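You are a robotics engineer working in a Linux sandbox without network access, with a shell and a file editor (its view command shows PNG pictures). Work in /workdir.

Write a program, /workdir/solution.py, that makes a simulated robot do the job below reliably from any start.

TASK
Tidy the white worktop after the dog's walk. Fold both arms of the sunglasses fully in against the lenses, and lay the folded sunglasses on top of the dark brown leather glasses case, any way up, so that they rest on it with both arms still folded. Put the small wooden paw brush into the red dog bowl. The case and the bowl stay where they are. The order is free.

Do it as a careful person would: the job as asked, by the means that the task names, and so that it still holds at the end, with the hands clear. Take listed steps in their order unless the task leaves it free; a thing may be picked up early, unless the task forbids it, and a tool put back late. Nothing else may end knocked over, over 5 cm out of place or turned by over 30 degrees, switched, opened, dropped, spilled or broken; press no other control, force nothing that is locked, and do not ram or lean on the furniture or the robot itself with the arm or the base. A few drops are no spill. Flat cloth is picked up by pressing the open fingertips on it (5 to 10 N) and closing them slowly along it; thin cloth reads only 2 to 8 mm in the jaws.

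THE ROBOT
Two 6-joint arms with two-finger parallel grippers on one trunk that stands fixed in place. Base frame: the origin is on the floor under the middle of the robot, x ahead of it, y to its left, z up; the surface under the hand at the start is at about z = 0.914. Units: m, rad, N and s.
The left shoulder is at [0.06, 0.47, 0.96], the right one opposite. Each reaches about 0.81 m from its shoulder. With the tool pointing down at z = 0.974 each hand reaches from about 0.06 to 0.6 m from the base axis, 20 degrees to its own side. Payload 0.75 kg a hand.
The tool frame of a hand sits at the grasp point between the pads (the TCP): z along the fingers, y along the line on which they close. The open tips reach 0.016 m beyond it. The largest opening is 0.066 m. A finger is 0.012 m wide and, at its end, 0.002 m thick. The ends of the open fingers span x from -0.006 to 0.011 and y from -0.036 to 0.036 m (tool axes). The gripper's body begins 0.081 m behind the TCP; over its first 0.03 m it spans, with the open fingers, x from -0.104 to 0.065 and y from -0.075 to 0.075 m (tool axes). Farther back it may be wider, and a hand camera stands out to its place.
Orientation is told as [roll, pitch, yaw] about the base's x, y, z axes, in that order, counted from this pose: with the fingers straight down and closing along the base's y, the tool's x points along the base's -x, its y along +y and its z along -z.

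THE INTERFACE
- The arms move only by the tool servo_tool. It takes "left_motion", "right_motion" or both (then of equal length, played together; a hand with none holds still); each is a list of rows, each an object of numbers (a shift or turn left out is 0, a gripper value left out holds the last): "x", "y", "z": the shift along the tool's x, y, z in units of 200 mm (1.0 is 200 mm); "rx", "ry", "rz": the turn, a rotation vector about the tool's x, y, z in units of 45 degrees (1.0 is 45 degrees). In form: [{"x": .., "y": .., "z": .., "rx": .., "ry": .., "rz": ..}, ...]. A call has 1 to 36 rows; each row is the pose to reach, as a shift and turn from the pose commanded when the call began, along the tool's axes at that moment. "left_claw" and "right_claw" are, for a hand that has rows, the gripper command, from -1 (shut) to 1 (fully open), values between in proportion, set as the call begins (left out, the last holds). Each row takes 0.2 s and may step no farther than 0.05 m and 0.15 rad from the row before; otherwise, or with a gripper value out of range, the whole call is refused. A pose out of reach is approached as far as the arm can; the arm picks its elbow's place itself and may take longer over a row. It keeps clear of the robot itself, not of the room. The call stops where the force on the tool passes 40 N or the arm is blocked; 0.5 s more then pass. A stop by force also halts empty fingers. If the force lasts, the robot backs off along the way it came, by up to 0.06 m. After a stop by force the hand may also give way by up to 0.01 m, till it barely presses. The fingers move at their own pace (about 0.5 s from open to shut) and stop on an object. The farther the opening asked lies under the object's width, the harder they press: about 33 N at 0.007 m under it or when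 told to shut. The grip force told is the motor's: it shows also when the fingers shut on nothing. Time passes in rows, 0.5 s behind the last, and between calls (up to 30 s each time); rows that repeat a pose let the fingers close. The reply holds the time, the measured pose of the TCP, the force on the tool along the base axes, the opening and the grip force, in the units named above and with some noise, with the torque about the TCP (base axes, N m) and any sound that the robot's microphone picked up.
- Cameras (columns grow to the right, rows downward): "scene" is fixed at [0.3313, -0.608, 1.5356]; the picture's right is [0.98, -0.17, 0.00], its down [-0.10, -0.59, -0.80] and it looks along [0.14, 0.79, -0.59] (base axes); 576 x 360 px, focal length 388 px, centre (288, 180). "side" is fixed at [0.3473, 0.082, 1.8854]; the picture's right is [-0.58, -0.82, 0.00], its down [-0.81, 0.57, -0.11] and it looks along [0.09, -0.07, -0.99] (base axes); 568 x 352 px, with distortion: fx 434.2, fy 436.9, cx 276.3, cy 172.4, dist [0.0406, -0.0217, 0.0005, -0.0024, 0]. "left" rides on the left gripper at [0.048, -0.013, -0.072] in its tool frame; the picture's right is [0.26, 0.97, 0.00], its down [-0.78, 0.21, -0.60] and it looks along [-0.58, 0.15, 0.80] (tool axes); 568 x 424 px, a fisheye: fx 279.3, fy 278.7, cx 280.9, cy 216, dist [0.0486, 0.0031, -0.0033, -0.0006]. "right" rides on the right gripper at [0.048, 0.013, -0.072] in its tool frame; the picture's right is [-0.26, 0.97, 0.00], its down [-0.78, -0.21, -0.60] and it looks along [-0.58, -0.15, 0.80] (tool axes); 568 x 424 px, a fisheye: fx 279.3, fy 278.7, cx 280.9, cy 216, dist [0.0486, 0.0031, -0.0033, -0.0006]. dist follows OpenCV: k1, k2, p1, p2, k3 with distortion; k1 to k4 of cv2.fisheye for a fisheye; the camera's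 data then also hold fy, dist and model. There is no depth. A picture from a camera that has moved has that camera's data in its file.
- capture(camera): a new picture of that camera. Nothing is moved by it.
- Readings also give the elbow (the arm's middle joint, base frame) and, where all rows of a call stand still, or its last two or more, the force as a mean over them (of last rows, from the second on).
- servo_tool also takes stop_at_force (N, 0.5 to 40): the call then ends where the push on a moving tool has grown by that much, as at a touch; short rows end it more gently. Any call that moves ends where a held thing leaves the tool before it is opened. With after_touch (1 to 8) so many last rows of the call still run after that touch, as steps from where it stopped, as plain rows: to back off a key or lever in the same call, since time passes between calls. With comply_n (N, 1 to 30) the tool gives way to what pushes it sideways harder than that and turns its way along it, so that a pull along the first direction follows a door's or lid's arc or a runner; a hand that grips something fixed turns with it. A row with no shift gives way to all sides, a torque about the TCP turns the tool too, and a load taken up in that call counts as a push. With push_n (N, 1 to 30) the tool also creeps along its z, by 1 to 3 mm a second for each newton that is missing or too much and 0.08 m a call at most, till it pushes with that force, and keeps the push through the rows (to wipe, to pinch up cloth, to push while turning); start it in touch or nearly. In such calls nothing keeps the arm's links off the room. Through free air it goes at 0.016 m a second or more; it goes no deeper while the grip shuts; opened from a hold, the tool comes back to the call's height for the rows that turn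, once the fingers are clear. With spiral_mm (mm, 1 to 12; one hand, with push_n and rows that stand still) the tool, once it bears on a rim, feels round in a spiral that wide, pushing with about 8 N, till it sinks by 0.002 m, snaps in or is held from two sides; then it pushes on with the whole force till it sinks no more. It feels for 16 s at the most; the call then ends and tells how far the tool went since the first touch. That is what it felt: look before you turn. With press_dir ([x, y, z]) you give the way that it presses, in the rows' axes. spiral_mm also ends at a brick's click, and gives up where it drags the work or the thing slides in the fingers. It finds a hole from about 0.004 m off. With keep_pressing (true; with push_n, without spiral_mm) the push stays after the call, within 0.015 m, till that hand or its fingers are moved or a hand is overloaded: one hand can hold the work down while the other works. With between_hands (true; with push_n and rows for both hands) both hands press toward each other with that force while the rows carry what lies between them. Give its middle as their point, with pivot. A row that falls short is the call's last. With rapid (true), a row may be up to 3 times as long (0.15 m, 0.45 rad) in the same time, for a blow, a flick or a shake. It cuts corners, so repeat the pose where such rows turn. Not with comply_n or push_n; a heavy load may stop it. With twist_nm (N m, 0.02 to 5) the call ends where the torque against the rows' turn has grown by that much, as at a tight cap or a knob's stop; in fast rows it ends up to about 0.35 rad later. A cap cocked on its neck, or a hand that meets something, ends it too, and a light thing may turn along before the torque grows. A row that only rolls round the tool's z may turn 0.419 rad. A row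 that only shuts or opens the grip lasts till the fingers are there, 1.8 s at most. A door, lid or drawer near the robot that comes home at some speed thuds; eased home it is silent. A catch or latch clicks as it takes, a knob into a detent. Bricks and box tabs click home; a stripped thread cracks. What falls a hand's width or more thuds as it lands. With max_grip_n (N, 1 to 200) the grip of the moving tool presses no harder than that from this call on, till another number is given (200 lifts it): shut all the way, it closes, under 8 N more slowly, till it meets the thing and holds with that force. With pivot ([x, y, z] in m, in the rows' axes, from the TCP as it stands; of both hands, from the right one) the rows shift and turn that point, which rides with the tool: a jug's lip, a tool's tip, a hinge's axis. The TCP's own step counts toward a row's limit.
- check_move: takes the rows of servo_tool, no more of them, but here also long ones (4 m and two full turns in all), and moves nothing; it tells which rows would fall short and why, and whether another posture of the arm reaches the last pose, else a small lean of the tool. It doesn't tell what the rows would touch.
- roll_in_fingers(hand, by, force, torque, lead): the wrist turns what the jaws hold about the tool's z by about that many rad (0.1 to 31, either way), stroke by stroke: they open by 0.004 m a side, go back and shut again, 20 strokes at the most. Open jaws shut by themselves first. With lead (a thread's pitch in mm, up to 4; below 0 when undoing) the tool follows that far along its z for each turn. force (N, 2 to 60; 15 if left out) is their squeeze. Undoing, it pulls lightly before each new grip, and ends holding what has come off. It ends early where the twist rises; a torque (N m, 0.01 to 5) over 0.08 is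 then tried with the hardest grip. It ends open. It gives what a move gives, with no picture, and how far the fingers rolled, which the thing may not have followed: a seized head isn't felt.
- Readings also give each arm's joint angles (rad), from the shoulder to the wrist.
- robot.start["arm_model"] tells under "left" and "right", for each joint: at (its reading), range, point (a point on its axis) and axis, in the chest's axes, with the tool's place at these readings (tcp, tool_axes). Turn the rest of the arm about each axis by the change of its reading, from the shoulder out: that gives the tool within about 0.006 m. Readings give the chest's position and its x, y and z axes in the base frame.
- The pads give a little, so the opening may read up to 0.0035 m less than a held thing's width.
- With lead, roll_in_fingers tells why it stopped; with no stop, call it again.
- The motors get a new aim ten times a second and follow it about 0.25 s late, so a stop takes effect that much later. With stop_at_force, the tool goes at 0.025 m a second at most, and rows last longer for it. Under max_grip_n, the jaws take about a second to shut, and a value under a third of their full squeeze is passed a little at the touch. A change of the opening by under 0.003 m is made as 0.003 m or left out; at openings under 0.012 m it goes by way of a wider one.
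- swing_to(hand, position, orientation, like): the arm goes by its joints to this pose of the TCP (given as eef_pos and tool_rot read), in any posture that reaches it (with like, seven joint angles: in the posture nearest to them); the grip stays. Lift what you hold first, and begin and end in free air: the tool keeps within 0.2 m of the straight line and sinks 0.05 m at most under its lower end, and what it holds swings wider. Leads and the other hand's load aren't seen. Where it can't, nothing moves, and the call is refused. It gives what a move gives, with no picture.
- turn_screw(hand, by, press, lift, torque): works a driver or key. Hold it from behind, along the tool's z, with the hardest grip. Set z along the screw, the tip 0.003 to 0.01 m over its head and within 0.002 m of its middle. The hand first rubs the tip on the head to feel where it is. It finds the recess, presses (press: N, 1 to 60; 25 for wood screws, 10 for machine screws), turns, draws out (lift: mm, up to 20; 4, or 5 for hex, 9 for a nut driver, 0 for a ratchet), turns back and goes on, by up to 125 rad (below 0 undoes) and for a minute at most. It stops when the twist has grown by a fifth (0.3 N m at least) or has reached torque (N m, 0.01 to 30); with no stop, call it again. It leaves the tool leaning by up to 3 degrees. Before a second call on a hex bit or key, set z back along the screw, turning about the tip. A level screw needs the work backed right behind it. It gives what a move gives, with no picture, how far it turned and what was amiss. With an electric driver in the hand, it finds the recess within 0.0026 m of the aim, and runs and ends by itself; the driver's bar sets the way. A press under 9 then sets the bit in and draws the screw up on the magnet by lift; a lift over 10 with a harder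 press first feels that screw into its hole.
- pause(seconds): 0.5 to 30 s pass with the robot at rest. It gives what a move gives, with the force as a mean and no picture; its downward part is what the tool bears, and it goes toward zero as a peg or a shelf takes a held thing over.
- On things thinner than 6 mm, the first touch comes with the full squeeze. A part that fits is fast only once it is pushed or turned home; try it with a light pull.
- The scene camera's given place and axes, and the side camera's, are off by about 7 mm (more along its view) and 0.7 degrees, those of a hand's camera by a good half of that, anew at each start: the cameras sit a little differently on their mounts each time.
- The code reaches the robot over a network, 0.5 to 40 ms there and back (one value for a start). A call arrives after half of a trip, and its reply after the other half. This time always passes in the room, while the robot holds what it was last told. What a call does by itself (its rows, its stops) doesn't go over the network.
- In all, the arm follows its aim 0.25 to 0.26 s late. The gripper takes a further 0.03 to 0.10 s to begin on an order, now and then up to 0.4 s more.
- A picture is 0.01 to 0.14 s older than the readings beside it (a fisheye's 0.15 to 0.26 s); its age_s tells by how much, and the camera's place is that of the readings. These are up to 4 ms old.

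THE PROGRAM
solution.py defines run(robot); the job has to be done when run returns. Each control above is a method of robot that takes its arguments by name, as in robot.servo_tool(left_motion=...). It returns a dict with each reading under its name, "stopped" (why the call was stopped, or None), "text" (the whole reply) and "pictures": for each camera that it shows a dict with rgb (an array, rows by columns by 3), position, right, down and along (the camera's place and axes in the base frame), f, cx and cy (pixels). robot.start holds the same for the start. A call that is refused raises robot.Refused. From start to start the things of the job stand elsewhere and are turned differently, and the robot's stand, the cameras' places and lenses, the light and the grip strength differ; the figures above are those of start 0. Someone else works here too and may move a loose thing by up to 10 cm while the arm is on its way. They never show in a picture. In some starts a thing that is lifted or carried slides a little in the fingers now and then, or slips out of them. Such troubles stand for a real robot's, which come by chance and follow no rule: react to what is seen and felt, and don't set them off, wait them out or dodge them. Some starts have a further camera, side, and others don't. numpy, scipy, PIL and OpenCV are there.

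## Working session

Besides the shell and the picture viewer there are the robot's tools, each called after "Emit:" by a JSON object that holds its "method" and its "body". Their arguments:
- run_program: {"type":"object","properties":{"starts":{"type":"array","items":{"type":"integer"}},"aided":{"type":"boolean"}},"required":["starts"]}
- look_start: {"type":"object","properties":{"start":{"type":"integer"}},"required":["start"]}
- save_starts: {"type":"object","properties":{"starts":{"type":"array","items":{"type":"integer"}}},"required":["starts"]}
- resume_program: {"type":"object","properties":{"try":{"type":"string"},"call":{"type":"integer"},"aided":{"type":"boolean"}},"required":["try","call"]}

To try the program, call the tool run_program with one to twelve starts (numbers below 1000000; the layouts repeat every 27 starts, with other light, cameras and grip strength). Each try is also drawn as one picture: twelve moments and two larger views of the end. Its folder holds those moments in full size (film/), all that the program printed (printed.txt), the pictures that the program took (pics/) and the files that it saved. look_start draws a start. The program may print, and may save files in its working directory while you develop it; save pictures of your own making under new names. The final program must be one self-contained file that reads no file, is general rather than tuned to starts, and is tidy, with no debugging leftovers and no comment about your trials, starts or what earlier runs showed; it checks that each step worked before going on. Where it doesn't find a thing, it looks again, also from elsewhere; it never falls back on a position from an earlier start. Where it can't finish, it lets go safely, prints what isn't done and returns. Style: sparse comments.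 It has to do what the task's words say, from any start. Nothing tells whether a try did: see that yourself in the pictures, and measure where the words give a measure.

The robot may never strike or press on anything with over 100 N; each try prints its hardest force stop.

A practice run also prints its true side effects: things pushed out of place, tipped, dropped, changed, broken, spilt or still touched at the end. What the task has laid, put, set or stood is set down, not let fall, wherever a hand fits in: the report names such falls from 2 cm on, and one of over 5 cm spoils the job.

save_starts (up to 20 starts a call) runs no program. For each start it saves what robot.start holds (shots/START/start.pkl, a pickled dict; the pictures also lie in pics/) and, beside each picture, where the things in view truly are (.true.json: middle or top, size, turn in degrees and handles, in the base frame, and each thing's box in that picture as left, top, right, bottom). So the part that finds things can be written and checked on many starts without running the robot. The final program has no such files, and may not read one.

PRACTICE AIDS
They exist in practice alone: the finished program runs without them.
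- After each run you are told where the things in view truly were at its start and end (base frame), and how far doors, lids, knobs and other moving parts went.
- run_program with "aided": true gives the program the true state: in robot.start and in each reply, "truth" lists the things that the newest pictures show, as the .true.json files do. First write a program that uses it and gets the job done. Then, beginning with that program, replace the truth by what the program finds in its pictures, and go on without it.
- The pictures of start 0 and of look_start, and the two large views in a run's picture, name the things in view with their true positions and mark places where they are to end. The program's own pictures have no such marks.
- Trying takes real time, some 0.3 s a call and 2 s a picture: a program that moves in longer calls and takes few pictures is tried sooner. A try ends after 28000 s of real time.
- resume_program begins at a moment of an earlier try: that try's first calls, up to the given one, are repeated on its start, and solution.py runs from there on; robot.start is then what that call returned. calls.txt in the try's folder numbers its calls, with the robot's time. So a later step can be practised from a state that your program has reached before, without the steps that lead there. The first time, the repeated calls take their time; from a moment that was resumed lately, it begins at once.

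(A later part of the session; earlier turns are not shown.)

```bash
cd /workdir; mkdir -p dev; cat > dev/summ.py <<'E'
import pickle, json, glob, sys
import numpy as np
for s in range(40):
    d=pickle.load(open(f'shots/{s}/start.pkl','rb'))
    T={}
    for f in glob.glob(f'shots/{s}/pics/*.true.json'):
        for t in json.load(open(f))['things']: T[t['name']]=t
    g=T['pair of sunglasses'];c=T['leather glasses case'];b=T['paw brush'];w=T['dog food bowl']
    print(s,list(d['pictures']),'chest',d['chest position'],'L',d['left_eef_pos'],'R',d['right_eef_pos'])
    for n in T:
        t=T[n]
        print('    ',n,{k:v for k,v in t.items() if k not in('name','box','moves')})
E
python3 dev/summ.py | head -230
```

```text
0 ['scene', 'right', 'left', 'side'] chest [-0.0001, 0.0, 0.9599] L [0.2775, 0.0866, 1.1554] R [0.3093, -0.1732, 1.1551]
     left sunglasses arm {'centre': [0.522, -0.101, 0.997], 'axis': [1.0, -0.08, -0.02], 'pivot': [0.512, -0.097, 0.924], 'now': 0.0, 'shut_open': [0.0, 87.0]}
     right sunglasses arm {'centre': [0.512, -0.241, 0.997], 'axis': [-1.0, 0.08, 0.02], 'pivot': [0.501, -0.243, 0.924], 'now': 0.0, 'shut_open': [0.0, 87.0]}
     pair of sunglasses {'centre': [0.514, -0.171, 0.917], 'size': [0.137, 0.008, 0.058], 'yaw': -94.0, 'tilt': 89, 'foot_top_z': [0.912, 0.921]}
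     leather glasses case {'centre': [0.422, -0.01, 0.93], 'size': [0.158, 0.074, 0.033], 'yaw': -157.0, 'tilt': 0, 'foot_top_z': [0.914, 0.947]}
     paw brush {'centre': [0.627, -0.003, 0.931], 'size': [0.095, 0.036, 0.034], 'yaw': 82.0, 'tilt': 0, 'foot_top_z': [0.914, 0.948]}
     dog food bowl {'centre': [0.545, 0.192, 0.941], 'size': [0.19, 0.185, 0.055], 'yaw': -112.0, 'tilt': 0, 'foot_top_z': [0.914, 0.969]}
1 ['scene', 'right', 'left', 'side'] chest [0.0001, -0.0, 0.9601] L [0.267, 0.1155, 1.1547] R [0.2997, -0.189, 1.1554]
     left sunglasses arm {'centre': [0.447, -0.011, 0.997], 'axis': [1.0, 0.07, -0.02], 'pivot': [0.437, -0.009, 0.924], 'now': 0.0, 'shut_open': [0.0, 87.0]}
     right sunglasses arm {'centre': [0.458, -0.151, 0.997], 'axis': [-1.0, -0.07, 0.02], 'pivot': [0.447, -0.155, 0.924], 'now': 0.0, 'shut_open': [0.0, 87.0]}
     pair of sunglasses {'centre': [0.45, -0.081, 0.917], 'size': [0.137, 0.008, 0.058], 'yaw': -86.0, 'tilt': 89, 'foot_top_z': [0.912, 0.921]}
     leather glasses case {'centre': [0.328, 0.056, 0.93], 'size': [0.158, 0.074, 0.033], 'yaw': -166.0, 'tilt': 0, 'foot_top_z': [0.914, 0.947]}
     paw brush {'centre': [0.517, -0.032, 0.931], 'size': [0.095, 0.036, 0.034], 'yaw': 93.0, 'tilt': 0, 'foot_top_z': [0.914, 0.948]}
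     dog food bowl {'centre': [0.432, 0.255, 0.941], 'size': [0.19, 0.185, 0.055], 'yaw': -105.0, 'tilt': 0, 'foot_top_z': [0.914, 0.969]}
     jar clasp {'centre': [0.67, 0.131, 1.08], 'handles': [[0.673, 0.134, 1.067]], 'axis': [-0.75, 0.67, 0.0], 'pivot': [0.664, 0.124, 1.101], 'now': 0.0, 'shut_open': [0.0, 75.0]}
     snap hook {'centre': [0.625, 0.107, 0.931], 'size': [0.071, 0.026, 0.036], 'yaw': -118.0, 'tilt': 1, 'foot_top_z': [0.913, 0.95]}
     treat jar lid {'centre': [0.697, 0.161, 1.131], 'handles': [[0.667, 0.127, 1.109]], 'axis': [-0.75, 0.67, 0.0], 'pivot': [0.732, 0.2, 1.149], 'now': -0.0, 'shut_open': [0.0, 150.0]}
     dog biscuit {'centre': [0.675, 0.203, 0.991], 'size': [0.041, 0.031, 0.013], 'yaw': -125.0, 'tilt': 25, 'foot_top_z': [0.975, 1.008]}
2 ['scene', 'right', 'left', 'side'] chest [0.0001, 0.0001, 0.9601] L [0.2792, 0.0816, 1.1546] R [0.2874, -0.2078, 1.1554]
     left sunglasses arm {'centre': [0.517, -0.095, 0.997], 'axis': [0.99, -0.1, -0.02], 'pivot': [0.507, -0.092, 0.924], 'now': 0.0, 'shut_open': [0.0, 87.0]}
     right sunglasses arm {'centre': [0.502, -0.236, 0.997], 'axis': [-0.99, 0.1, 0.02], 'pivot': [0.492, -0.237, 0.924], 'now': 0.0, 'shut_open': [0.0, 87.0]}
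     pair of sunglasses {'centre': [0.507, -0.165, 0.917], 'size': [0.137, 0.008, 0.058], 'yaw': -96.0, 'tilt': 89, 'foot_top_z': [0.912, 0.921]}
     leather glasses case {'centre': [0.461, -0.02, 0.93], 'size': [0.158, 0.074, 0.033], 'yaw': -6.0, 'tilt': 0, 'foot_top_z': [0.914, 0.947]}
     paw brush {'centre': [0.606, -0.07, 0.931], 'size': [0.095, 0.036, 0.034], 'yaw': -56.0, 'tilt': 0, 'foot_top_z': [0.914, 0.948]}
     dog food bowl {'centre': [0.55, 0.152, 0.941], 'size': [0.19, 0.185, 0.055], 'yaw': 161.0, 'tilt': 0, 'foot_top_z': [0.914, 0.969]}
3 ['scene', 'right', 'left', 'side'] chest [-0.0, 0.0001, 0.9601] L [0.26, 0.1303, 1.1546] R [0.2786, -0.0823, 1.1586]
     left sunglasses arm {'centre': [0.454, 0.068, 0.997], 'axis': [1.0, -0.05, -0.02], 'pivot': [0.443, 0.071, 0.924], 'now': 0.0, 'shut_open': [0.0, 87.0]}
     right sunglasses arm {'centre': [0.447, -0.073, 0.997], 'axis': [-1.0, 0.05, 0.02], 'pivot': [0.437, -0.075, 0.924], 'now': 0.0, 'shut_open': [0.0, 87.0]}
     pair of sunglasses {'centre': [0.448, -0.002, 0.917], 'size': [0.137, 0.008, 0.058], 'yaw': -93.0, 'tilt': 89, 'foot_top_z': [0.912, 0.921]}
     leather glasses case {'centre': [0.367, 0.234, 0.93], 'size': [0.158, 0.074, 0.033], 'yaw': 99.0, 'tilt': 0, 'foot_top_z': [0.914, 0.947]}
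     paw brush {'centre': [0.525, 0.123, 0.931], 'size': [0.095, 0.036, 0.034], 'yaw': -92.0, 'tilt': 0, 'foot_top_z': [0.914, 0.948]}
     dog food bowl {'centre': [0.552, 0.303, 0.941], 'size': [0.19, 0.185, 0.055], 'yaw': -93.0, 'tilt': 0, 'foot_top_z': [0.914, 0.969]}
     jar clasp {'centre': [0.692, 0.182, 1.08], 'handles': [[0.695, 0.185, 1.067]], 'axis': [-0.66, 0.75, 0.0], 'pivot': [0.685, 0.176, 1.101], 'now': 0.0, 'shut_open': [0.0, 75.0]}
     snap hook {'centre': [0.644, 0.164, 0.931], 'size': [0.071, 0.026, 0.036], 'yaw': -125.0, 'tilt': 1, 'foot_top_z': [0.913, 0.95]}
4 ['scene', 'right', 'left', 'side'] chest [0.0001, 0.0001, 0.96] L [0.2812, 0.0734, 1.1545] R [0.3077, -0.1758, 1.1551]
     left sunglasses arm {'centre': [0.535, -0.107, 0.997], 'axis': [0.99, -0.12, -0.02], 'pivot': [0.525, -0.103, 0.924], 'now': 0.0, 'shut_open': [0.0, 87.0]}
     right sunglasses arm {'centre': [0.518, -0.247, 0.997], 'axis': [-0.99, 0.12, 0.02], 'pivot': [0.508, -0.248, 0.924], 'now': 0.0, 'shut_open': [0.0, 87.0]}
     pair of sunglasses {'centre': [0.524, -0.177, 0.917], 'size': [0.137, 0.008, 0.058], 'yaw': -97.0, 'tilt': 89, 'foot_top_z': [0.912, 0.921]}
     leather glasses case {'centre': [0.48, -0.03, 0.93], 'size': [0.158, 0.074, 0.033], 'yaw': -7.0, 'tilt': 0, 'foot_top_z': [0.914, 0.947]}
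     paw brush {'centre': [0.599, -0.036, 0.931], 'size': [0.095, 0.036, 0.034], 'yaw': -97.0, 'tilt': 0, 'foot_top_z': [0.914, 0.948]}
     dog food bowl {'centre': [0.622, 0.158, 0.941], 'size': [0.19, 0.185, 0.055], 'yaw': 80.0, 'tilt': 0, 'foot_top_z': [0.914, 0.969]}
5 ['scene', 'right', 'left', 'side'] chest [0.0, -0.0, 0.96] L [0.3002, 0.4704, 1.158] R [0.2801, -0.2172, 1.1557]
     left sunglasses arm {'centre': [0.445, -0.126, 0.997], 'axis': [1.0, -0.06, -0.02], 'pivot': [0.434, -0.123, 0.924], 'now': 0.0, 'shut_open': [0.0, 87.0]}
     right sunglasses arm {'centre': [0.437, -0.267, 0.997], 'axis': [-1.0, 0.06, 0.02], 'pivot': [0.426, -0.269, 0.924], 'now': 0.0, 'shut_open': [0.0, 87.0]}
     pair of sunglasses {'centre': [0.438, -0.196, 0.917], 'size': [0.137, 0.008, 0.058], 'yaw': -93.0, 'tilt': 89, 'foot_top_z': [0.912, 0.921]}
     leather glasses case {'centre': [0.406, -0.061, 0.93], 'size': [0.158, 0.074, 0.033], 'yaw': -179.0, 'tilt': 0, 'foot_top_z': [0.914, 0.947]}
     paw brush {'centre': [0.547, -0.061, 0.931], 'size': [0.095, 0.036, 0.034], 'yaw': -103.0, 'tilt': 0, 'foot_top_z': [0.914, 0.948]}
     dog food bowl {'centre': [0.482, 0.184, 0.941], 'size': [0.19, 0.185, 0.055], 'yaw': 84.0, 'tilt': 0, 'foot_top_z': [0.914, 0.969]}
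     lead loop clamp {'centre': [0.655, -0.197, 0.931], 'size': [0.012, 0.012, 0.033], 'yaw': 60.0, 'tilt': 0, 'foot_top_z': [0.914, 0.947]}
     dotted dog lead {'centre': [0.652, -0.15, 0.93], 'corners': [[0.728, -0.132, 0.915], [0.665, -0.04, 0.945], [0.577, -0.18, 0.945], [0.642, -0.259, 0.945]], 'top_z': 0.946, 'own_corners': [[0.618, -0.071, 0.915], [0.653, -0.196, 0.915], [0.652, -0.196, 0.945], [0.618, -0.07, 0.945]], 'lies_open': 0.19}
6 ['scene', 'right', 'left', 'side'] chest [-0.0, -0.0001, 0.9599] L [0.2614, 0.1264, 1.1556] R [0.272, -0.1022, 1.1549]
     left sunglasses arm {'centre': [0.48, -0.009, 0.997], 'axis': [1.0, 0.03, -0.02], 'pivot': [0.469, -0.007, 0.924], 'now': 0.0, 'shut_open': [0.0, 87.0]}
     right sunglasses arm {'centre': [0.484, -0.15, 0.997], 'axis': [-1.0, -0.03, 0.02], 'pivot': [0.474, -0.153, 0.924], 'now': 0.0, 'shut_open': [0.0, 87.0]}
     pair of sunglasses {'centre': [0.48, -0.079, 0.917], 'size': [0.137, 0.008, 0.058], 'yaw': -88.0, 'tilt': 89, 'foot_top_z': [0.912, 0.921]}
     leather glasses case {'centre': [0.362, 0.086, 0.93], 'size': [0.158, 0.074, 0.033], 'yaw': 56.0, 'tilt': 0, 'foot_top_z': [0.914, 0.947]}
     paw brush {'centre': [0.474, 0.057, 0.931], 'size': [0.095, 0.036, 0.034], 'yaw': -91.0, 'tilt': 0, 'foot_top_z': [0.914, 0.948]}
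     dog food bowl {'centre': [0.56, 0.233, 0.941], 'size': [0.19, 0.185, 0.055], 'yaw': -88.0, 'tilt': 0, 'foot_top_z': [0.914, 0.969]}
     jar clasp {'centre': [0.709, 0.124, 1.08], 'handles': [[0.712, 0.127, 1.067]], 'axis': [-0.72, 0.7, 0.0], 'pivot': [0.702, 0.117, 1.101], 'now': 0.0, 'shut_open': [0.0, 75.0]}
7 ['scene', 'right', 'left', 'side'] chest [0.0, 0.0001, 0.9601] L [0.291, 0.2034, 1.1854] R [0.3003, -0.4703, 1.1575]
     left sunglasses arm {'centre': [0.447, 0.063, 0.997], 'axis': [1.0, -0.06, -0.02], 'pivot': [0.437, 0.066, 0.924], 'now': 0.0, 'shut_open': [0.0, 87.0]}
     right sunglasses arm {'centre': [0.439, -0.078, 0.997], 'axis': [-1.0, 0.06, 0.02], 'pivot': [0.429, -0.079, 0.924], 'now': 0.0, 'shut_open': [0.0, 87.0]}
     pair of sunglasses {'centre': [0.441, -0.007, 0.917], 'size': [0.137, 0.008, 0.058], 'yaw': -93.0, 'tilt': 89, 'foot_top_z': [0.912, 0.921]}
     leather glasses case {'centre': [0.381, 0.196, 0.93], 'size': [0.158, 0.074, 0.033], 'yaw': -99.0, 'tilt': 0, 'foot_top_z': [0.914, 0.947]}
     paw brush {'centre': [0.541, 0.121, 0.931], 'size': [0.095, 0.036, 0.034], 'yaw': -96.0, 'tilt': 0, 'foot_top_z': [0.914, 0.948]}
     dog food bowl {'centre': [0.548, 0.297, 0.941], 'size': [0.19, 0.185, 0.055], 'yaw': -93.0, 'tilt': 0, 'foot_top_z': [0.914, 0.969]}
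     jar clasp {'centre': [0.687, 0.175, 1.08], 'handles': [[0.69, 0.177, 1.067]], 'axis': [-0.65, 0.76, 0.0], 'pivot': [0.68, 0.168, 1.101], 'now': 0.0, 'shut_open': [0.0, 75.0]}
     treat jar lid {'centre': [0.717, 0.2, 1.131], 'handles': [[0.683, 0.171, 1.109]], 'axis': [-0.65, 0.76, 0.0], 'pivot': [0.757, 0.235, 1.149], 'now': -0.0, 'shut_open': [0.0, 150.0]}
     snap hook {'centre': [0.639, 0.156, 0.931], 'size': [0.071, 0.026, 0.036], 'yaw': -125.0, 'tilt': 1, 'foot_top_z': [0.913, 0.95]}
     brass post box {'centre': [0.704, -0.615, 1.093], 'size': [0.275, 0.062, 0.358], 'yaw': -146.0, 'tilt': 0, 'foot_top_z': [0.914, 1.272]}
     dog biscuit {'centre': [0.695, 0.218, 0.998], 'size': [0.041, 0.031, 0.013], 'yaw': 79.0, 'tilt': 146, 'foot_top_z': [0.979, 1.016]}
8 ['scene', 'right', 'left', 'side'] chest [-0.0, 0.0001, 0.96] L [0.3005, 0.4696, 1.1576] R [0.274, -0.2253, 1.1555]
     left sunglasses arm {'centre': [0.412, -0.149, 0.997], 'axis': [1.0, 0.06, -0.02], 'pivot': [0.402, -0.147, 0.924], 'now': 0.0, 'shut_open': [0.0, 87.0]}
     right sunglasses arm {'centre': [0.42, -0.29, 0.997], 'axis': [-1.0, -0.06, 0.02], 'pivot': [0.41, -0.293, 0.924], 'now': 0.0, 'shut_open': [0.0, 87.0]}
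     pair of sunglasses {'centre': [0.413, -0.22, 0.917], 'size': [0.137, 0.008, 0.058], 'yaw': -87.0, 'tilt': 89, 'foot_top_z': [0.912, 0.921]}
     leather glasses case {'centre': [0.299, -0.062, 0.93], 'size': [0.158, 0.074, 0.033], 'yaw': -109.0, 'tilt': 0, 'foot_top_z': [0.914, 0.947]}
     paw brush {'centre': [0.495, -0.099, 0.931], 'size': [0.095, 0.036, 0.034], 'yaw': -47.0, 'tilt': 0, 'foot_top_z': [0.914, 0.948]}
     dog food bowl {'centre': [0.486, 0.095, 0.941], 'size': [0.19, 0.185, 0.055], 'yaw': -87.0, 'tilt': 0, 'foot_top_z': [0.914, 0.969]}
     velvet hanger {'centre': [0.649, 0.572, 1.25], 'size': [0.338, 0.225, 0.305], 'yaw': -177.0, 'tilt': 0, 'foot_top_z': [1.096, 1.403]}
     dotted dog lead {'centre': [0.62, -0.15, 0.93], 'corners': [[0.694, -0.123, 0.915], [0.622, -0.039, 0.945], [0.55, -0.187, 0.945], [0.624, -0.259, 0.945]], 'top_z': 0.946, 'own_corners': [[0.578, -0.074, 0.915], [0.627, -0.196, 0.915], [0.626, -0.195, 0.945], [0.579, -0.074, 0.945]], 'lies_open': 0.19}
     lead loop clamp {'centre': [0.629, -0.195, 0.931], 'size': [0.012, 0.012, 0.033], 'yaw': 67.0, 'tilt': 0, 'foot_top_z': [0.914, 0.947]}
     jar clasp {'centre': [0.638, -0.011, 1.08], 'handles': [[0.64, -0.008, 1.067]], 'axis': [-0.73, 0.68, 0.0], 'pivot': [0.631, -0.018, 1.101], 'now': 0.0, 'shut_open': [0.0, 75.0]}
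     snap hook {'centre': [0.592, -0.035, 0.931], 'size': [0.071, 0.026, 0.036], 'yaw': -119.0, 'tilt': 1, 'foot_top_z': [0.913, 0.95]}
9 ['scene', 'right', 'left', 'side'] chest [-0.0001, -0.0, 0.96] L [0.2546, 0.1384, 1.1556] R [0.3001, -0.4697, 1.1579]
     left sunglasses arm {'centre': [0.43, 0.057, 0.997], 'axis': [1.0, -0.04, -0.02], 'pivot': [0.42, 0.059, 0.924], 'now': 0.0, 'shut_open': [0.0, 87.0]}
     right sunglasses arm {'centre': [0.424, -0.084, 0.997], 'axis': [-1.0, 0.04, 0.02], 'pivot': [0.414, -0.086, 0.924], 'now': 0.0, 'shut_open': [0.0, 87.0]}
     pair of sunglasses {'centre': [0.425, -0.014, 0.917], 'size': [0.137, 0.008, 0.058], 'yaw': -92.0, 'tilt': 89, 'foot_top_z': [0.912, 0.921]}
     leather glasses case {'centre': [0.321, 0.115, 0.93], 'size': [0.158, 0.074, 0.033], 'yaw': -84.0, 'tilt': 0, 'foot_top_z': [0.914, 0.947]}
     paw brush {'centre': [0.514, 0.162, 0.931], 'size': [0.095, 0.036, 0.034], 'yaw': 60.0, 'tilt': 0, 'foot_top_z': [0.914, 0.948]}
     dog food bowl {'centre': [0.477, 0.356, 0.941], 'size': [0.19, 0.185, 0.055], 'yaw': 159.0, 'tilt': 0, 'foot_top_z': [0.914, 0.969]}
     jar clasp {'centre': [0.667, 0.172, 1.08], 'handles': [[0.671, 0.175, 1.067]], 'axis': [-0.67, 0.75, 0.0], 'pivot': [0.66, 0.166, 1.101], 'now': 0.0, 'shut_open': [0.0, 75.0]}
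     brass post box {'centre': [0.699, -0.617, 1.093], 'size': [0.275, 0.062, 0.358], 'yaw': -145.0, 'tilt': 0, 'foot_top_z': [0.914, 1.272]}
     snap hook {'centre': [0.62, 0.153, 0.931], 'size': [0.071, 0.026, 0.036], 'yaw': -124.0, 'tilt': 1, 'foot_top_z': [0.913, 0.95]}
     post box lid {'centre': [0.695, -0.612, 1.274], 'handles': [[0.678, -0.587, 1.27]], 'axis': [0.82, 0.57, 0.0], 'pivot': [0.717, -0.644, 1.273], 'now': -0.0, 'shut_open': [0.0, 115.0]}
     treat jar lid {'centre': [0.697, 0.199, 1.131], 'handles': [[0.664, 0.169, 1.109]], 'axis': [-0.67, 0.75, 0.0], 'pivot': [0.737, 0.234, 1.149], 'now': -0.0, 'shut_open': [0.0, 150.0]}
10 ['scene', 'right', 'left', 'side'] chest [0.0001, -0.0, 0.96] L [0.2791, 0.0798, 1.1549] R [0.2656, -0.1169, 1.155]
     left sunglasses arm {'centre': [0.494, -0.032, 0.997], 'axis': [1.0, -0.08, -0.02], 'pivot': [0.484, -0.029, 0.924], 'now': 0.0, 'shut_open': [0.0, 87.0]}
     right sunglasses arm {'centre': [0.483, -0.173, 0.997], 'axis': [-1.0, 0.08, 0.02], 'pivot': [0.472, -0.174, 0.924], 'now': 0.0, 'shut_open': [0.0, 87.0]}
     pair of sunglasses {'centre': [0.486, -0.102, 0.917], 'size': [0.137, 0.008, 0.058], 'yaw': -95.0, 'tilt': 89, 'foot_top_z': [0.912, 0.921]}
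     leather glasses case {'centre': [0.417, 0.12, 0.93], 'size': [0.158, 0.074, 0.033], 'yaw': 68.0, 'tilt': 0, 'foot_top_z': [0.914, 0.947]}
< truncated lines 100-132 >
...xis': [-1.0, -0.05, 0.02], 'pivot': [0.508, -0.195, 0.924], 'now': 0.0, 'shut_open': [0.0, 87.0]}
     pair of sunglasses {'centre': [0.513, -0.121, 0.917], 'size': [0.137, 0.008, 0.058], 'yaw': -87.0, 'tilt': 89, 'foot_top_z': [0.912, 0.921]}
     leather glasses case {'centre': [0.395, 0.077, 0.93], 'size': [0.158, 0.074, 0.033], 'yaw': -5.0, 'tilt': 0, 'foot_top_z': [0.914, 0.947]}
     paw brush {'centre': [0.581, 0.012, 0.931], 'size': [0.095, 0.036, 0.034], 'yaw': 101.0, 'tilt': 0, 'foot_top_z': [0.914, 0.948]}
     dog food bowl {'centre': [0.486, 0.259, 0.941], 'size': [0.19, 0.185, 0.055], 'yaw': 10.0, 'tilt': 0, 'foot_top_z': [0.914, 0.969]}
15 ['scene', 'right', 'left', 'side'] chest [0.0001, 0.0, 0.96] L [0.2604, 0.1297, 1.155] R [0.2996, -0.4706, 1.1575]
     left sunglasses arm {'centre': [0.44, 0.074, 0.997], 'axis': [1.0, -0.01, -0.02], 'pivot': [0.43, 0.077, 0.924], 'now': 0.0, 'shut_open': [0.0, 87.0]}
     right sunglasses arm {'centre': [0.439, -0.067, 0.997], 'axis': [-1.0, 0.01, 0.02], 'pivot': [0.429, -0.069, 0.924], 'now': 0.0, 'shut_open': [0.0, 87.0]}
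     pair of sunglasses {'centre': [0.437, 0.004, 0.917], 'size': [0.137, 0.008, 0.058], 'yaw': -90.0, 'tilt': 89, 'foot_top_z': [0.912, 0.921]}
     leather glasses case {'centre': [0.331, 0.103, 0.93], 'size': [0.158, 0.074, 0.033], 'yaw': -70.0, 'tilt': 0, 'foot_top_z': [0.914, 0.947]}
     paw brush {'centre': [0.52, 0.146, 0.931], 'size': [0.095, 0.036, 0.034], 'yaw': -75.0, 'tilt': 0, 'foot_top_z': [0.914, 0.948]}
     dog food bowl {'centre': [0.403, 0.371, 0.941], 'size': [0.19, 0.185, 0.055], 'yaw': -24.0, 'tilt': 0, 'foot_top_z': [0.914, 0.969]}
     jar clasp {'centre': [0.674, 0.197, 1.08], 'handles': [[0.677, 0.2, 1.067]], 'axis': [-0.69, 0.73, 0.0], 'pivot': [0.667, 0.191, 1.101], 'now': 0.0, 'shut_open': [0.0, 75.0]}
     snap hook {'centre': [0.627, 0.177, 0.931], 'size': [0.071, 0.026, 0.036], 'yaw': -123.0, 'tilt': 1, 'foot_top_z': [0.913, 0.95]}
16 ['scene', 'right', 'left', 'side'] chest [-0.0002, -0.0001, 0.96] L [0.2997, 0.4704, 1.1572] R [0.2587, -0.1313, 1.1555]
     left sunglasses arm {'centre': [0.495, -0.015, 0.997], 'axis': [1.0, -0.01, -0.02], 'pivot': [0.485, -0.013, 0.924], 'now': 0.0, 'shut_open': [0.0, 87.0]}
     right sunglasses arm {'centre': [0.493, -0.157, 0.997], 'axis': [-1.0, 0.01, 0.02], 'pivot': [0.483, -0.159, 0.924], 'now': 0.0, 'shut_open': [0.0, 87.0]}
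     pair of sunglasses {'centre': [0.492, -0.086, 0.917], 'size': [0.137, 0.008, 0.058], 'yaw': -91.0, 'tilt': 89, 'foot_top_z': [0.912, 0.921]}
     leather glasses case {'centre': [0.375, 0.004, 0.93], 'size': [0.158, 0.074, 0.033], 'yaw': -57.0, 'tilt': 0, 'foot_top_z': [0.914, 0.947]}
     paw brush {'centre': [0.55, 0.054, 0.931], 'size': [0.095, 0.036, 0.034], 'yaw': 64.0, 'tilt': 0, 'foot_top_z': [0.914, 0.948]}
     dog food bowl {'centre': [0.513, 0.254, 0.941], 'size': [0.19, 0.185, 0.055], 'yaw': 29.0, 'tilt': 0, 'foot_top_z': [0.914, 0.969]}
17 ['scene', 'right', 'left', 'side'] chest [0.0002, -0.0002, 0.9601] L [0.2813, 0.074, 1.154] R [0.2899, -0.2037, 1.156]
     left sunglasses arm {'centre': [0.474, -0.062, 0.997], 'axis': [1.0, 0.09, -0.02], 'pivot': [0.463, -0.06, 0.924], 'now': 0.0, 'shut_open': [0.0, 87.0]}
     right sunglasses arm {'centre': [0.487, -0.202, 0.997], 'axis': [-1.0, -0.09, 0.02], 'pivot': [0.477, -0.206, 0.924], 'now': 0.0, 'shut_open': [0.0, 87.0]}
     pair of sunglasses {'centre': [0.478, -0.132, 0.917], 'size': [0.137, 0.008, 0.058], 'yaw': -85.0, 'tilt': 89, 'foot_top_z': [0.912, 0.921]}
     leather glasses case {'centre': [0.354, 0.05, 0.93], 'size': [0.158, 0.074, 0.033], 'yaw': 11.0, 'tilt': 0, 'foot_top_z': [0.914, 0.947]}
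     paw brush {'centre': [0.559, -0.078, 0.931], 'size': [0.095, 0.036, 0.034], 'yaw': 117.0, 'tilt': 0, 'foot_top_z': [0.914, 0.948]}
     dog food bowl {'centre': [0.538, 0.185, 0.941], 'size': [0.19, 0.185, 0.055], 'yaw': -85.0, 'tilt': 0, 'foot_top_z': [0.914, 0.969]}
     jar clasp {'centre': [0.693, 0.084, 1.08], 'handles': [[0.696, 0.088, 1.067]], 'axis': [-0.76, 0.65, 0.0], 'pivot': [0.687, 0.077, 1.101], 'now': 0.0, 'shut_open': [0.0, 75.0]}
     snap hook {'centre': [0.649, 0.059, 0.931], 'size': [0.071, 0.026, 0.036], 'yaw': -117.0, 'tilt': 1, 'foot_top_z': [0.913, 0.95]}
     treat jar lid {'centre': [0.719, 0.115, 1.131], 'handles': [[0.69, 0.081, 1.109]], 'axis': [-0.76, 0.65, 0.0], 'pivot': [0.754, 0.155, 1.149], 'now': -0.0, 'shut_open': [0.0, 150.0]}
     dog biscuit {'centre': [0.695, 0.129, 0.998], 'size': [0.041, 0.031, 0.013], 'yaw': 88.0, 'tilt': 146, 'foot_top_z': [0.979, 1.016]}
18 ['scene', 'right', 'left', 'side'] chest [0.0, -0.0, 0.96] L [0.2747, 0.0949, 1.1546] R [0.2611, -0.1275, 1.1554]
     left sunglasses arm {'centre': [0.491, -0.031, 0.997], 'axis': [1.0, -0.06, -0.02], 'pivot': [0.481, -0.028, 0.924], 'now': 0.0, 'shut_open': [0.0, 87.0]}
     right sunglasses arm {'centre': [0.482, -0.172, 0.997], 'axis': [-1.0, 0.06, 0.02], 'pivot': [0.472, -0.174, 0.924], 'now': 0.0, 'shut_open': [0.0, 87.0]}
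     pair of sunglasses {'centre': [0.484, -0.102, 0.917], 'size': [0.137, 0.008, 0.058], 'yaw': -94.0, 'tilt': 89, 'foot_top_z': [0.912, 0.921]}
     leather glasses case {'centre': [0.391, 0.041, 0.93], 'size': [0.158, 0.074, 0.033], 'yaw': 83.0, 'tilt': 0, 'foot_top_z': [0.914, 0.947]}
     paw brush {'centre': [0.577, -0.003, 0.931], 'size': [0.095, 0.036, 0.034], 'yaw': -56.0, 'tilt': 0, 'foot_top_z': [0.914, 0.948]}
     dog food bowl {'centre': [0.528, 0.233, 0.941], 'size': [0.19, 0.185, 0.055], 'yaw': -93.0, 'tilt': 0, 'foot_top_z': [0.914, 0.969]}
19 ['scene', 'right', 'left', 'side'] chest [-0.0, 0.0002, 0.9599] L [0.3003, 0.4698, 1.1573] R [0.2753, -0.2232, 1.1555]
     left sunglasses arm {'centre': [0.426, -0.148, 0.997], 'axis': [1.0, 0.08, -0.02], 'pivot': [0.415, -0.146, 0.924], 'now': 0.0, 'shut_open': [0.0, 87.0]}
     right sunglasses arm {'centre': [0.437, -0.289, 0.997], 'axis': [-1.0, -0.08, 0.02], 'pivot': [0.426, -0.292, 0.924], 'now': 0.0, 'shut_open': [0.0, 87.0]}
     pair of sunglasses {'centre': [0.429, -0.219, 0.917], 'size': [0.137, 0.008, 0.058], 'yaw': -86.0, 'tilt': 89, 'foot_top_z': [0.912, 0.921]}
     leather glasses case {'centre': [0.336, -0.088, 0.93], 'size': [0.158, 0.074, 0.033], 'yaw': 178.0, 'tilt': 0, 'foot_top_z': [0.914, 0.947]}
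     paw brush {'centre': [0.477, -0.058, 0.931], 'size': [0.095, 0.036, 0.034], 'yaw': -86.0, 'tilt': 0, 'foot_top_z': [0.914, 0.948]}
     dog food bowl {'centre': [0.424, 0.153, 0.941], 'size': [0.19, 0.185, 0.055], 'yaw': -65.0, 'tilt': 0, 'foot_top_z': [0.914, 0.969]}
     velvet hanger {'centre': [0.649, 0.577, 1.25], 'size': [0.338, 0.225, 0.305], 'yaw': -176.0, 'tilt': 0, 'foot_top_z': [1.096, 1.403]}
     dotted dog lead {'centre': [0.634, -0.145, 0.93], 'corners': [[0.708, -0.117, 0.915], [0.633, -0.034, 0.945], [0.564, -0.184, 0.945], [0.64, -0.254, 0.945]], 'top_z': 0.946, 'own_corners': [[0.591, -0.07, 0.915], [0.641, -0.19, 0.915], [0.641, -0.19, 0.945], [0.591, -0.07, 0.945]], 'lies_open': 0.19}
     lead loop clamp {'centre': [0.644, -0.19, 0.931], 'size': [0.012, 0.012, 0.033], 'yaw': 68.0, 'tilt': 0, 'foot_top_z': [0.914, 0.947]}
     jar clasp {'centre': [0.649, -0.006, 1.08], 'handles': [[0.651, -0.003, 1.067]], 'axis': [-0.75, 0.66, 0.0], 'pivot': [0.642, -0.013, 1.101], 'now': 0.0, 'shut_open': [0.0, 75.0]}
     snap hook {'centre': [0.603, -0.03, 0.931], 'size': [0.071, 0.026, 0.036], 'yaw': -118.0, 'tilt': 1, 'foot_top_z': [0.913, 0.95]}
20 ['scene', 'right', 'left', 'side'] chest [0.0001, 0.0001, 0.9602] L [0.2683, 0.1118, 1.1555] R [0.2546, -0.1388, 1.1547]
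     left sunglasses arm {'centre': [0.468, -0.029, 0.997], 'axis': [1.0, -0.03, -0.02], 'pivot': [0.458, -0.027, 0.924], 'now': 0.0, 'shut_open': [0.0, 87.0]}
     right sunglasses arm {'centre': [0.464, -0.17, 0.997], 'axis': [-1.0, 0.03, 0.02], 'pivot': [0.453, -0.172, 0.924], 'now': 0.0, 'shut_open': [0.0, 87.0]}
     pair of sunglasses {'centre': [0.463, -0.1, 0.917], 'size': [0.137, 0.008, 0.058], 'yaw': -92.0, 'tilt': 89, 'foot_top_z': [0.912, 0.921]}
     leather glasses case {'centre': [0.348, 0.032, 0.93], 'size': [0.158, 0.074, 0.033], 'yaw': -88.0, 'tilt': 0, 'foot_top_z': [0.914, 0.947]}
     paw brush {'centre': [0.503, 0.019, 0.931], 'size': [0.095, 0.036, 0.034], 'yaw': 177.0, 'tilt': 0, 'foot_top_z': [0.914, 0.948]}
     dog food bowl {'centre': [0.451, 0.258, 0.941], 'size': [0.19, 0.185, 0.055], 'yaw': 104.0, 'tilt': 0, 'foot_top_z': [0.914, 0.969]}
     jar clasp {'centre': [0.704, 0.089, 1.08], 'handles': [[0.707, 0.092, 1.067]], 'axis': [-0.67, 0.74, 0.0], 'pivot': [0.697, 0.083, 1.101], 'now': 0.0, 'shut_open': [0.0, 75.0]}
21 ['scene', 'right', 'left', 'side'] chest [-0.0001, -0.0001, 0.9599] L [0.2755, 0.0916, 1.1545] R [0.2708, -0.1051, 1.1549]
     left sunglasses arm {'centre': [0.482, -0.019, 0.997], 'axis': [1.0, -0.06, -0.02], 'pivot': [0.472, -0.016, 0.924], 'now': 0.0, 'shut_open': [0.0, 87.0]}
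     right sunglasses arm {'centre': [0.474, -0.16, 0.997], 'axis': [-1.0, 0.06, 0.02], 'pivot': [0.463, -0.162, 0.924], 'now': 0.0, 'shut_open': [0.0, 87.0]}
     pair of sunglasses {'centre': [0.475, -0.089, 0.917], 'size': [0.137, 0.008, 0.058], 'yaw': -94.0, 'tilt': 89, 'foot_top_z': [0.912, 0.921]}
     leather glasses case {'centre': [0.447, 0.065, 0.93], 'size': [0.158, 0.074, 0.033], 'yaw': -15.0, 'tilt': 0, 'foot_top_z': [0.914, 0.947]}
     paw brush {'centre': [0.583, 0.032, 0.931], 'size': [0.095, 0.036, 0.034], 'yaw': 65.0, 'tilt': 0, 'foot_top_z': [0.914, 0.948]}
     dog food bowl {'centre': [0.455, 0.231, 0.941], 'size': [0.19, 0.185, 0.055], 'yaw': -1.0, 'tilt': 0, 'foot_top_z': [0.914, 0.969]}
22 ['scene', 'right', 'left', 'side'] chest [0.0001, 0.0001, 0.9599] L [0.3003, 0.4695, 1.1577] R [0.2838, -0.2129, 1.1557]
     left sunglasses arm {'centre': [0.442, -0.12, 0.997], 'axis': [1.0, 0.09, -0.02], 'pivot': [0.431, -0.119, 0.924], 'now': 0.0, 'shut_open': [0.0, 87.0]}
     right sunglasses arm {'centre': [0.455, -0.261, 0.997], 'axis': [-1.0, -0.09, 0.02], 'pivot': [0.444, -0.264, 0.924], 'now': 0.0, 'shut_open': [0.0, 87.0]}
     pair of sunglasses {'centre': [0.446, -0.191, 0.917], 'size': [0.137, 0.008, 0.058], 'yaw': -85.0, 'tilt': 89, 'foot_top_z': [0.912, 0.921]}
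     leather glasses case {'centre': [0.372, -0.057, 0.93], 'size': [0.158, 0.074, 0.033], 'yaw': 5.0, 'tilt': 0, 'foot_top_z': [0.914, 0.947]}
     paw brush {'centre': [0.501, -0.071, 0.931], 'size': [0.095, 0.036, 0.034], 'yaw': 95.0, 'tilt': 0, 'foot_top_z': [0.914, 0.948]}
     dog food bowl {'centre': [0.381, 0.125, 0.941], 'size': [0.19, 0.185, 0.055], 'yaw': -111.0, 'tilt': 0, 'foot_top_z': [0.914, 0.969]}
     velvet hanger {'centre': [0.653, 0.608, 1.25], 'size': [0.338, 0.225, 0.305], 'yaw': -175.0, 'tilt': 0, 'foot_top_z': [1.096, 1.403]}
     lead loop clamp {'centre': [0.661, -0.159, 0.931], 'size': [0.012, 0.012, 0.033], 'yaw': 69.0, 'tilt': 0, 'foot_top_z': [0.914, 0.947]}
     dotted dog lead {'centre': [0.65, -0.114, 0.93], 'corners': [[0.723, -0.085, 0.915], [0.647, -0.003, 0.945], [0.58, -0.154, 0.945], [0.657, -0.223, 0.945]], 'top_z': 0.946, 'own_corners': [[0.605, -0.04, 0.915], [0.658, -0.159, 0.915], [0.658, -0.159, 0.945], [0.605, -0.039, 0.945]], 'lies_open': 0.19}
23 ['scene', 'right', 'left', 'side'] chest [0.0001, 0.0, 0.9601] L [0.2732, 0.0976, 1.1553] R [0.257, -0.1354, 1.1804]
     left sunglasses arm {'centre': [0.492, -0.046, 0.997], 'axis': [1.0, -0.09, -0.02], 'pivot': [0.482, -0.042, 0.924], 'now': 0.0, 'shut_open': [0.0, 87.0]}
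     right sunglasses arm {'centre': [0.48, -0.186, 0.997], 'axis': [-1.0, 0.09, 0.02], 'pivot': [0.47, -0.188, 0.924], 'now': 0.0, 'shut_open': [0.0, 87.0]}
     pair of sunglasses {'centre': [0.484, -0.116, 0.917], 'size': [0.137, 0.008, 0.058], 'yaw': -95.0, 'tilt': 89, 'foot_top_z': [0.912, 0.921]}
     leather glasses case {'centre': [0.415, 0.121, 0.93], 'size': [0.158, 0.074, 0.033], 'yaw': -94.0, 'tilt': 0, 'foot_top_z': [0.914, 0.947]}
     paw brush {'centre': [0.559, 0.025, 0.931], 'size': [0.095, 0.036, 0.034], 'yaw': 98.0, 'tilt': 0, 'foot_top_z': [0.914, 0.948]}
     dog food bowl {'centre': [0.6, 0.185, 0.941], 'size': [0.19, 0.185, 0.055], 'yaw': -95.0, 'tilt': 0, 'foot_top_z': [0.914, 0.969]}
24 ['scene', 'right', 'left', 'side'] chest [-0.0, 0.0001, 0.9599] L [0.2919, 0.2013, 1.1555] R [0.3001, -0.4701, 1.1575]
     left sunglasses arm {'centre': [0.412, 0.083, 0.997], 'axis': [1.0, 0.03, -0.02], 'pivot': [0.402, 0.085, 0.924], 'now': 0.0, 'shut_open': [0.0, 87.0]}
     right sunglasses arm {'centre': [0.416, -0.058, 0.997], 'axis': [-1.0, -0.03, 0.02], 'pivot': [0.406, -0.061, 0.924], 'now': 0.0, 'shut_open': [0.0, 87.0]}
     pair of sunglasses {'centre': [0.412, 0.013, 0.917], 'size': [0.137, 0.008, 0.058], 'yaw': -89.0, 'tilt': 89, 'foot_top_z': [0.912, 0.921]}
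     leather glasses case {'centre': [0.262, 0.155, 0.93], 'size': [0.158, 0.074, 0.033], 'yaw': 90.0, 'tilt': 0, 'foot_top_z': [0.914, 0.947]}
     paw brush {'centre': [0.487, 0.175, 0.931], 'size': [0.095, 0.036, 0.034], 'yaw': 1.0, 'tilt': 0, 'foot_top_z': [0.914, 0.948]}
     dog food bowl {'centre': [0.435, 0.385, 0.941], 'size': [0.19, 0.185, 0.055], 'yaw': 75.0, 'tilt': 0, 'foot_top_z': [0.914, 0.969]}
     jar clasp {'centre': [0.642, 0.214, 1.08], 'handles': [[0.645, 0.217, 1.067]], 'axis': [-0.71, 0.7, 0.0], 'pivot': [0.635, 0.207, 1.101], 'now': 0.0, 'shut_open': [0.0, 75.0]}
     snap hook {'centre': [0.595, 0.192, 0.931], 'size': [0.071, 0.026, 0.036], 'yaw': -121.0, 'tilt': 1, 'foot_top_z': [0.913, 0.95]}
     treat jar lid {'centre': [0.67, 0.242, 1.131], 'handles': [[0.638, 0.21, 1.109]], 'axis': [-0.71, 0.7, 0.0], 'pivot': [0.707, 0.28, 1.149], 'now': -0.0, 'shut_open': [0.0, 150.0]}
     dog biscuit {'centre': [0.654, 0.242, 0.958], 'size': [0.041, 0.031, 0.013], 'yaw': 67.0, 'tilt': 51, 'foot_top_z': [0.935, 0.982]}
     dotted dog lead {'centre': [0.621, 0.076, 0.93], 'corners': [[0.695, 0.1, 0.915], [0.625, 0.187, 0.945], [0.549, 0.041, 0.945], [0.62, -0.033, 0.945]], 'top_z': 0.946, 'own_corners': [[0.581, 0.153, 0.915], [0.625, 0.03, 0.915], [0.625, 0.03, 0.945], [0.581, 0.153, 0.945]], 'lies_open': 0.19}
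25 ['scene', 'right', 'left', 'side'] chest [-0.0, -0.0002, 0.9601] L [0.2563, 0.1371, 1.156] R [0.2778, -0.0851, 1.1538]
     left sunglasses arm {'centre': [0.413, 0.04, 0.997], 'axis': [1.0, -0.02, -0.02], 'pivot': [0.403, 0.043, 0.924], 'now': 0.0, 'shut_open': [0.0, 87.0]}
     right sunglasses arm {'centre': [0.41, -0.101, 0.997], 'axis': [-1.0, 0.02, 0.02], 'pivot': [0.4, -0.103, 0.924], 'now': 0.0, 'shut_open': [0.0, 87.0]}
     pair of sunglasses {'centre': [0.409, -0.03, 0.917], 'size': [0.137, 0.008, 0.058], 'yaw': -91.0, 'tilt': 89, 'foot_top_z': [0.912, 0.921]}Traceback (most recent call last):
  File "/workdir/dev/summ.py", line 12, in <module>
    print('    ',n,{k:v for k,v in t.items() if k not in('name','box','moves')})
    ~~~~~^^^^^^^^^^^^^^^^^^^^^^^^^^^^^^^^^^^^^^^^^^^^^^^^^^^^^^^^^^^^^^^^^^^^^^^
BrokenPipeError: [Errno 32] Broken pipe
```

```bash
cd /workdir; cat > dev/mont.py <<'E'
import sys, numpy as np
from PIL import Image, ImageDraw
def mont(files,out,cols,labels=None,scale=1.0):
    ims=[Image.open(f).convert('RGB') if isinstance(f,str) else Image.fromarray(f) for f in files]
    ims=[i.resize((int(i.width*scale),int(i.height*scale)),Image.LANCZOS) for i in ims]
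    w=max(i.width for i in ims);h=max(i.height for i in ims)
    rows=(len(ims)+cols-1)//cols
    M=Image.new('RGB',(w*cols,h*rows))
    for k,i in enumerate(ims):
        M.paste(i,((k%cols)*w,(k//cols)*h))
        if labels: ImageDraw.Draw(M).text(((k%cols)*w+4,(k//cols)*h+4),str(labels[k]),fill=(255,255,0))
    M.save(out)
E
python3 -c "
import sys; sys.path.insert(0,'dev')
from mont import mont
for j in range(3):
    S=range(9*j,9*j+9)
    mont([f'shots/{s}/pics/000_scene.png' for s in S],f'dev/scene{j}.png',3,list(S))
"
```

```text
(no output)
```

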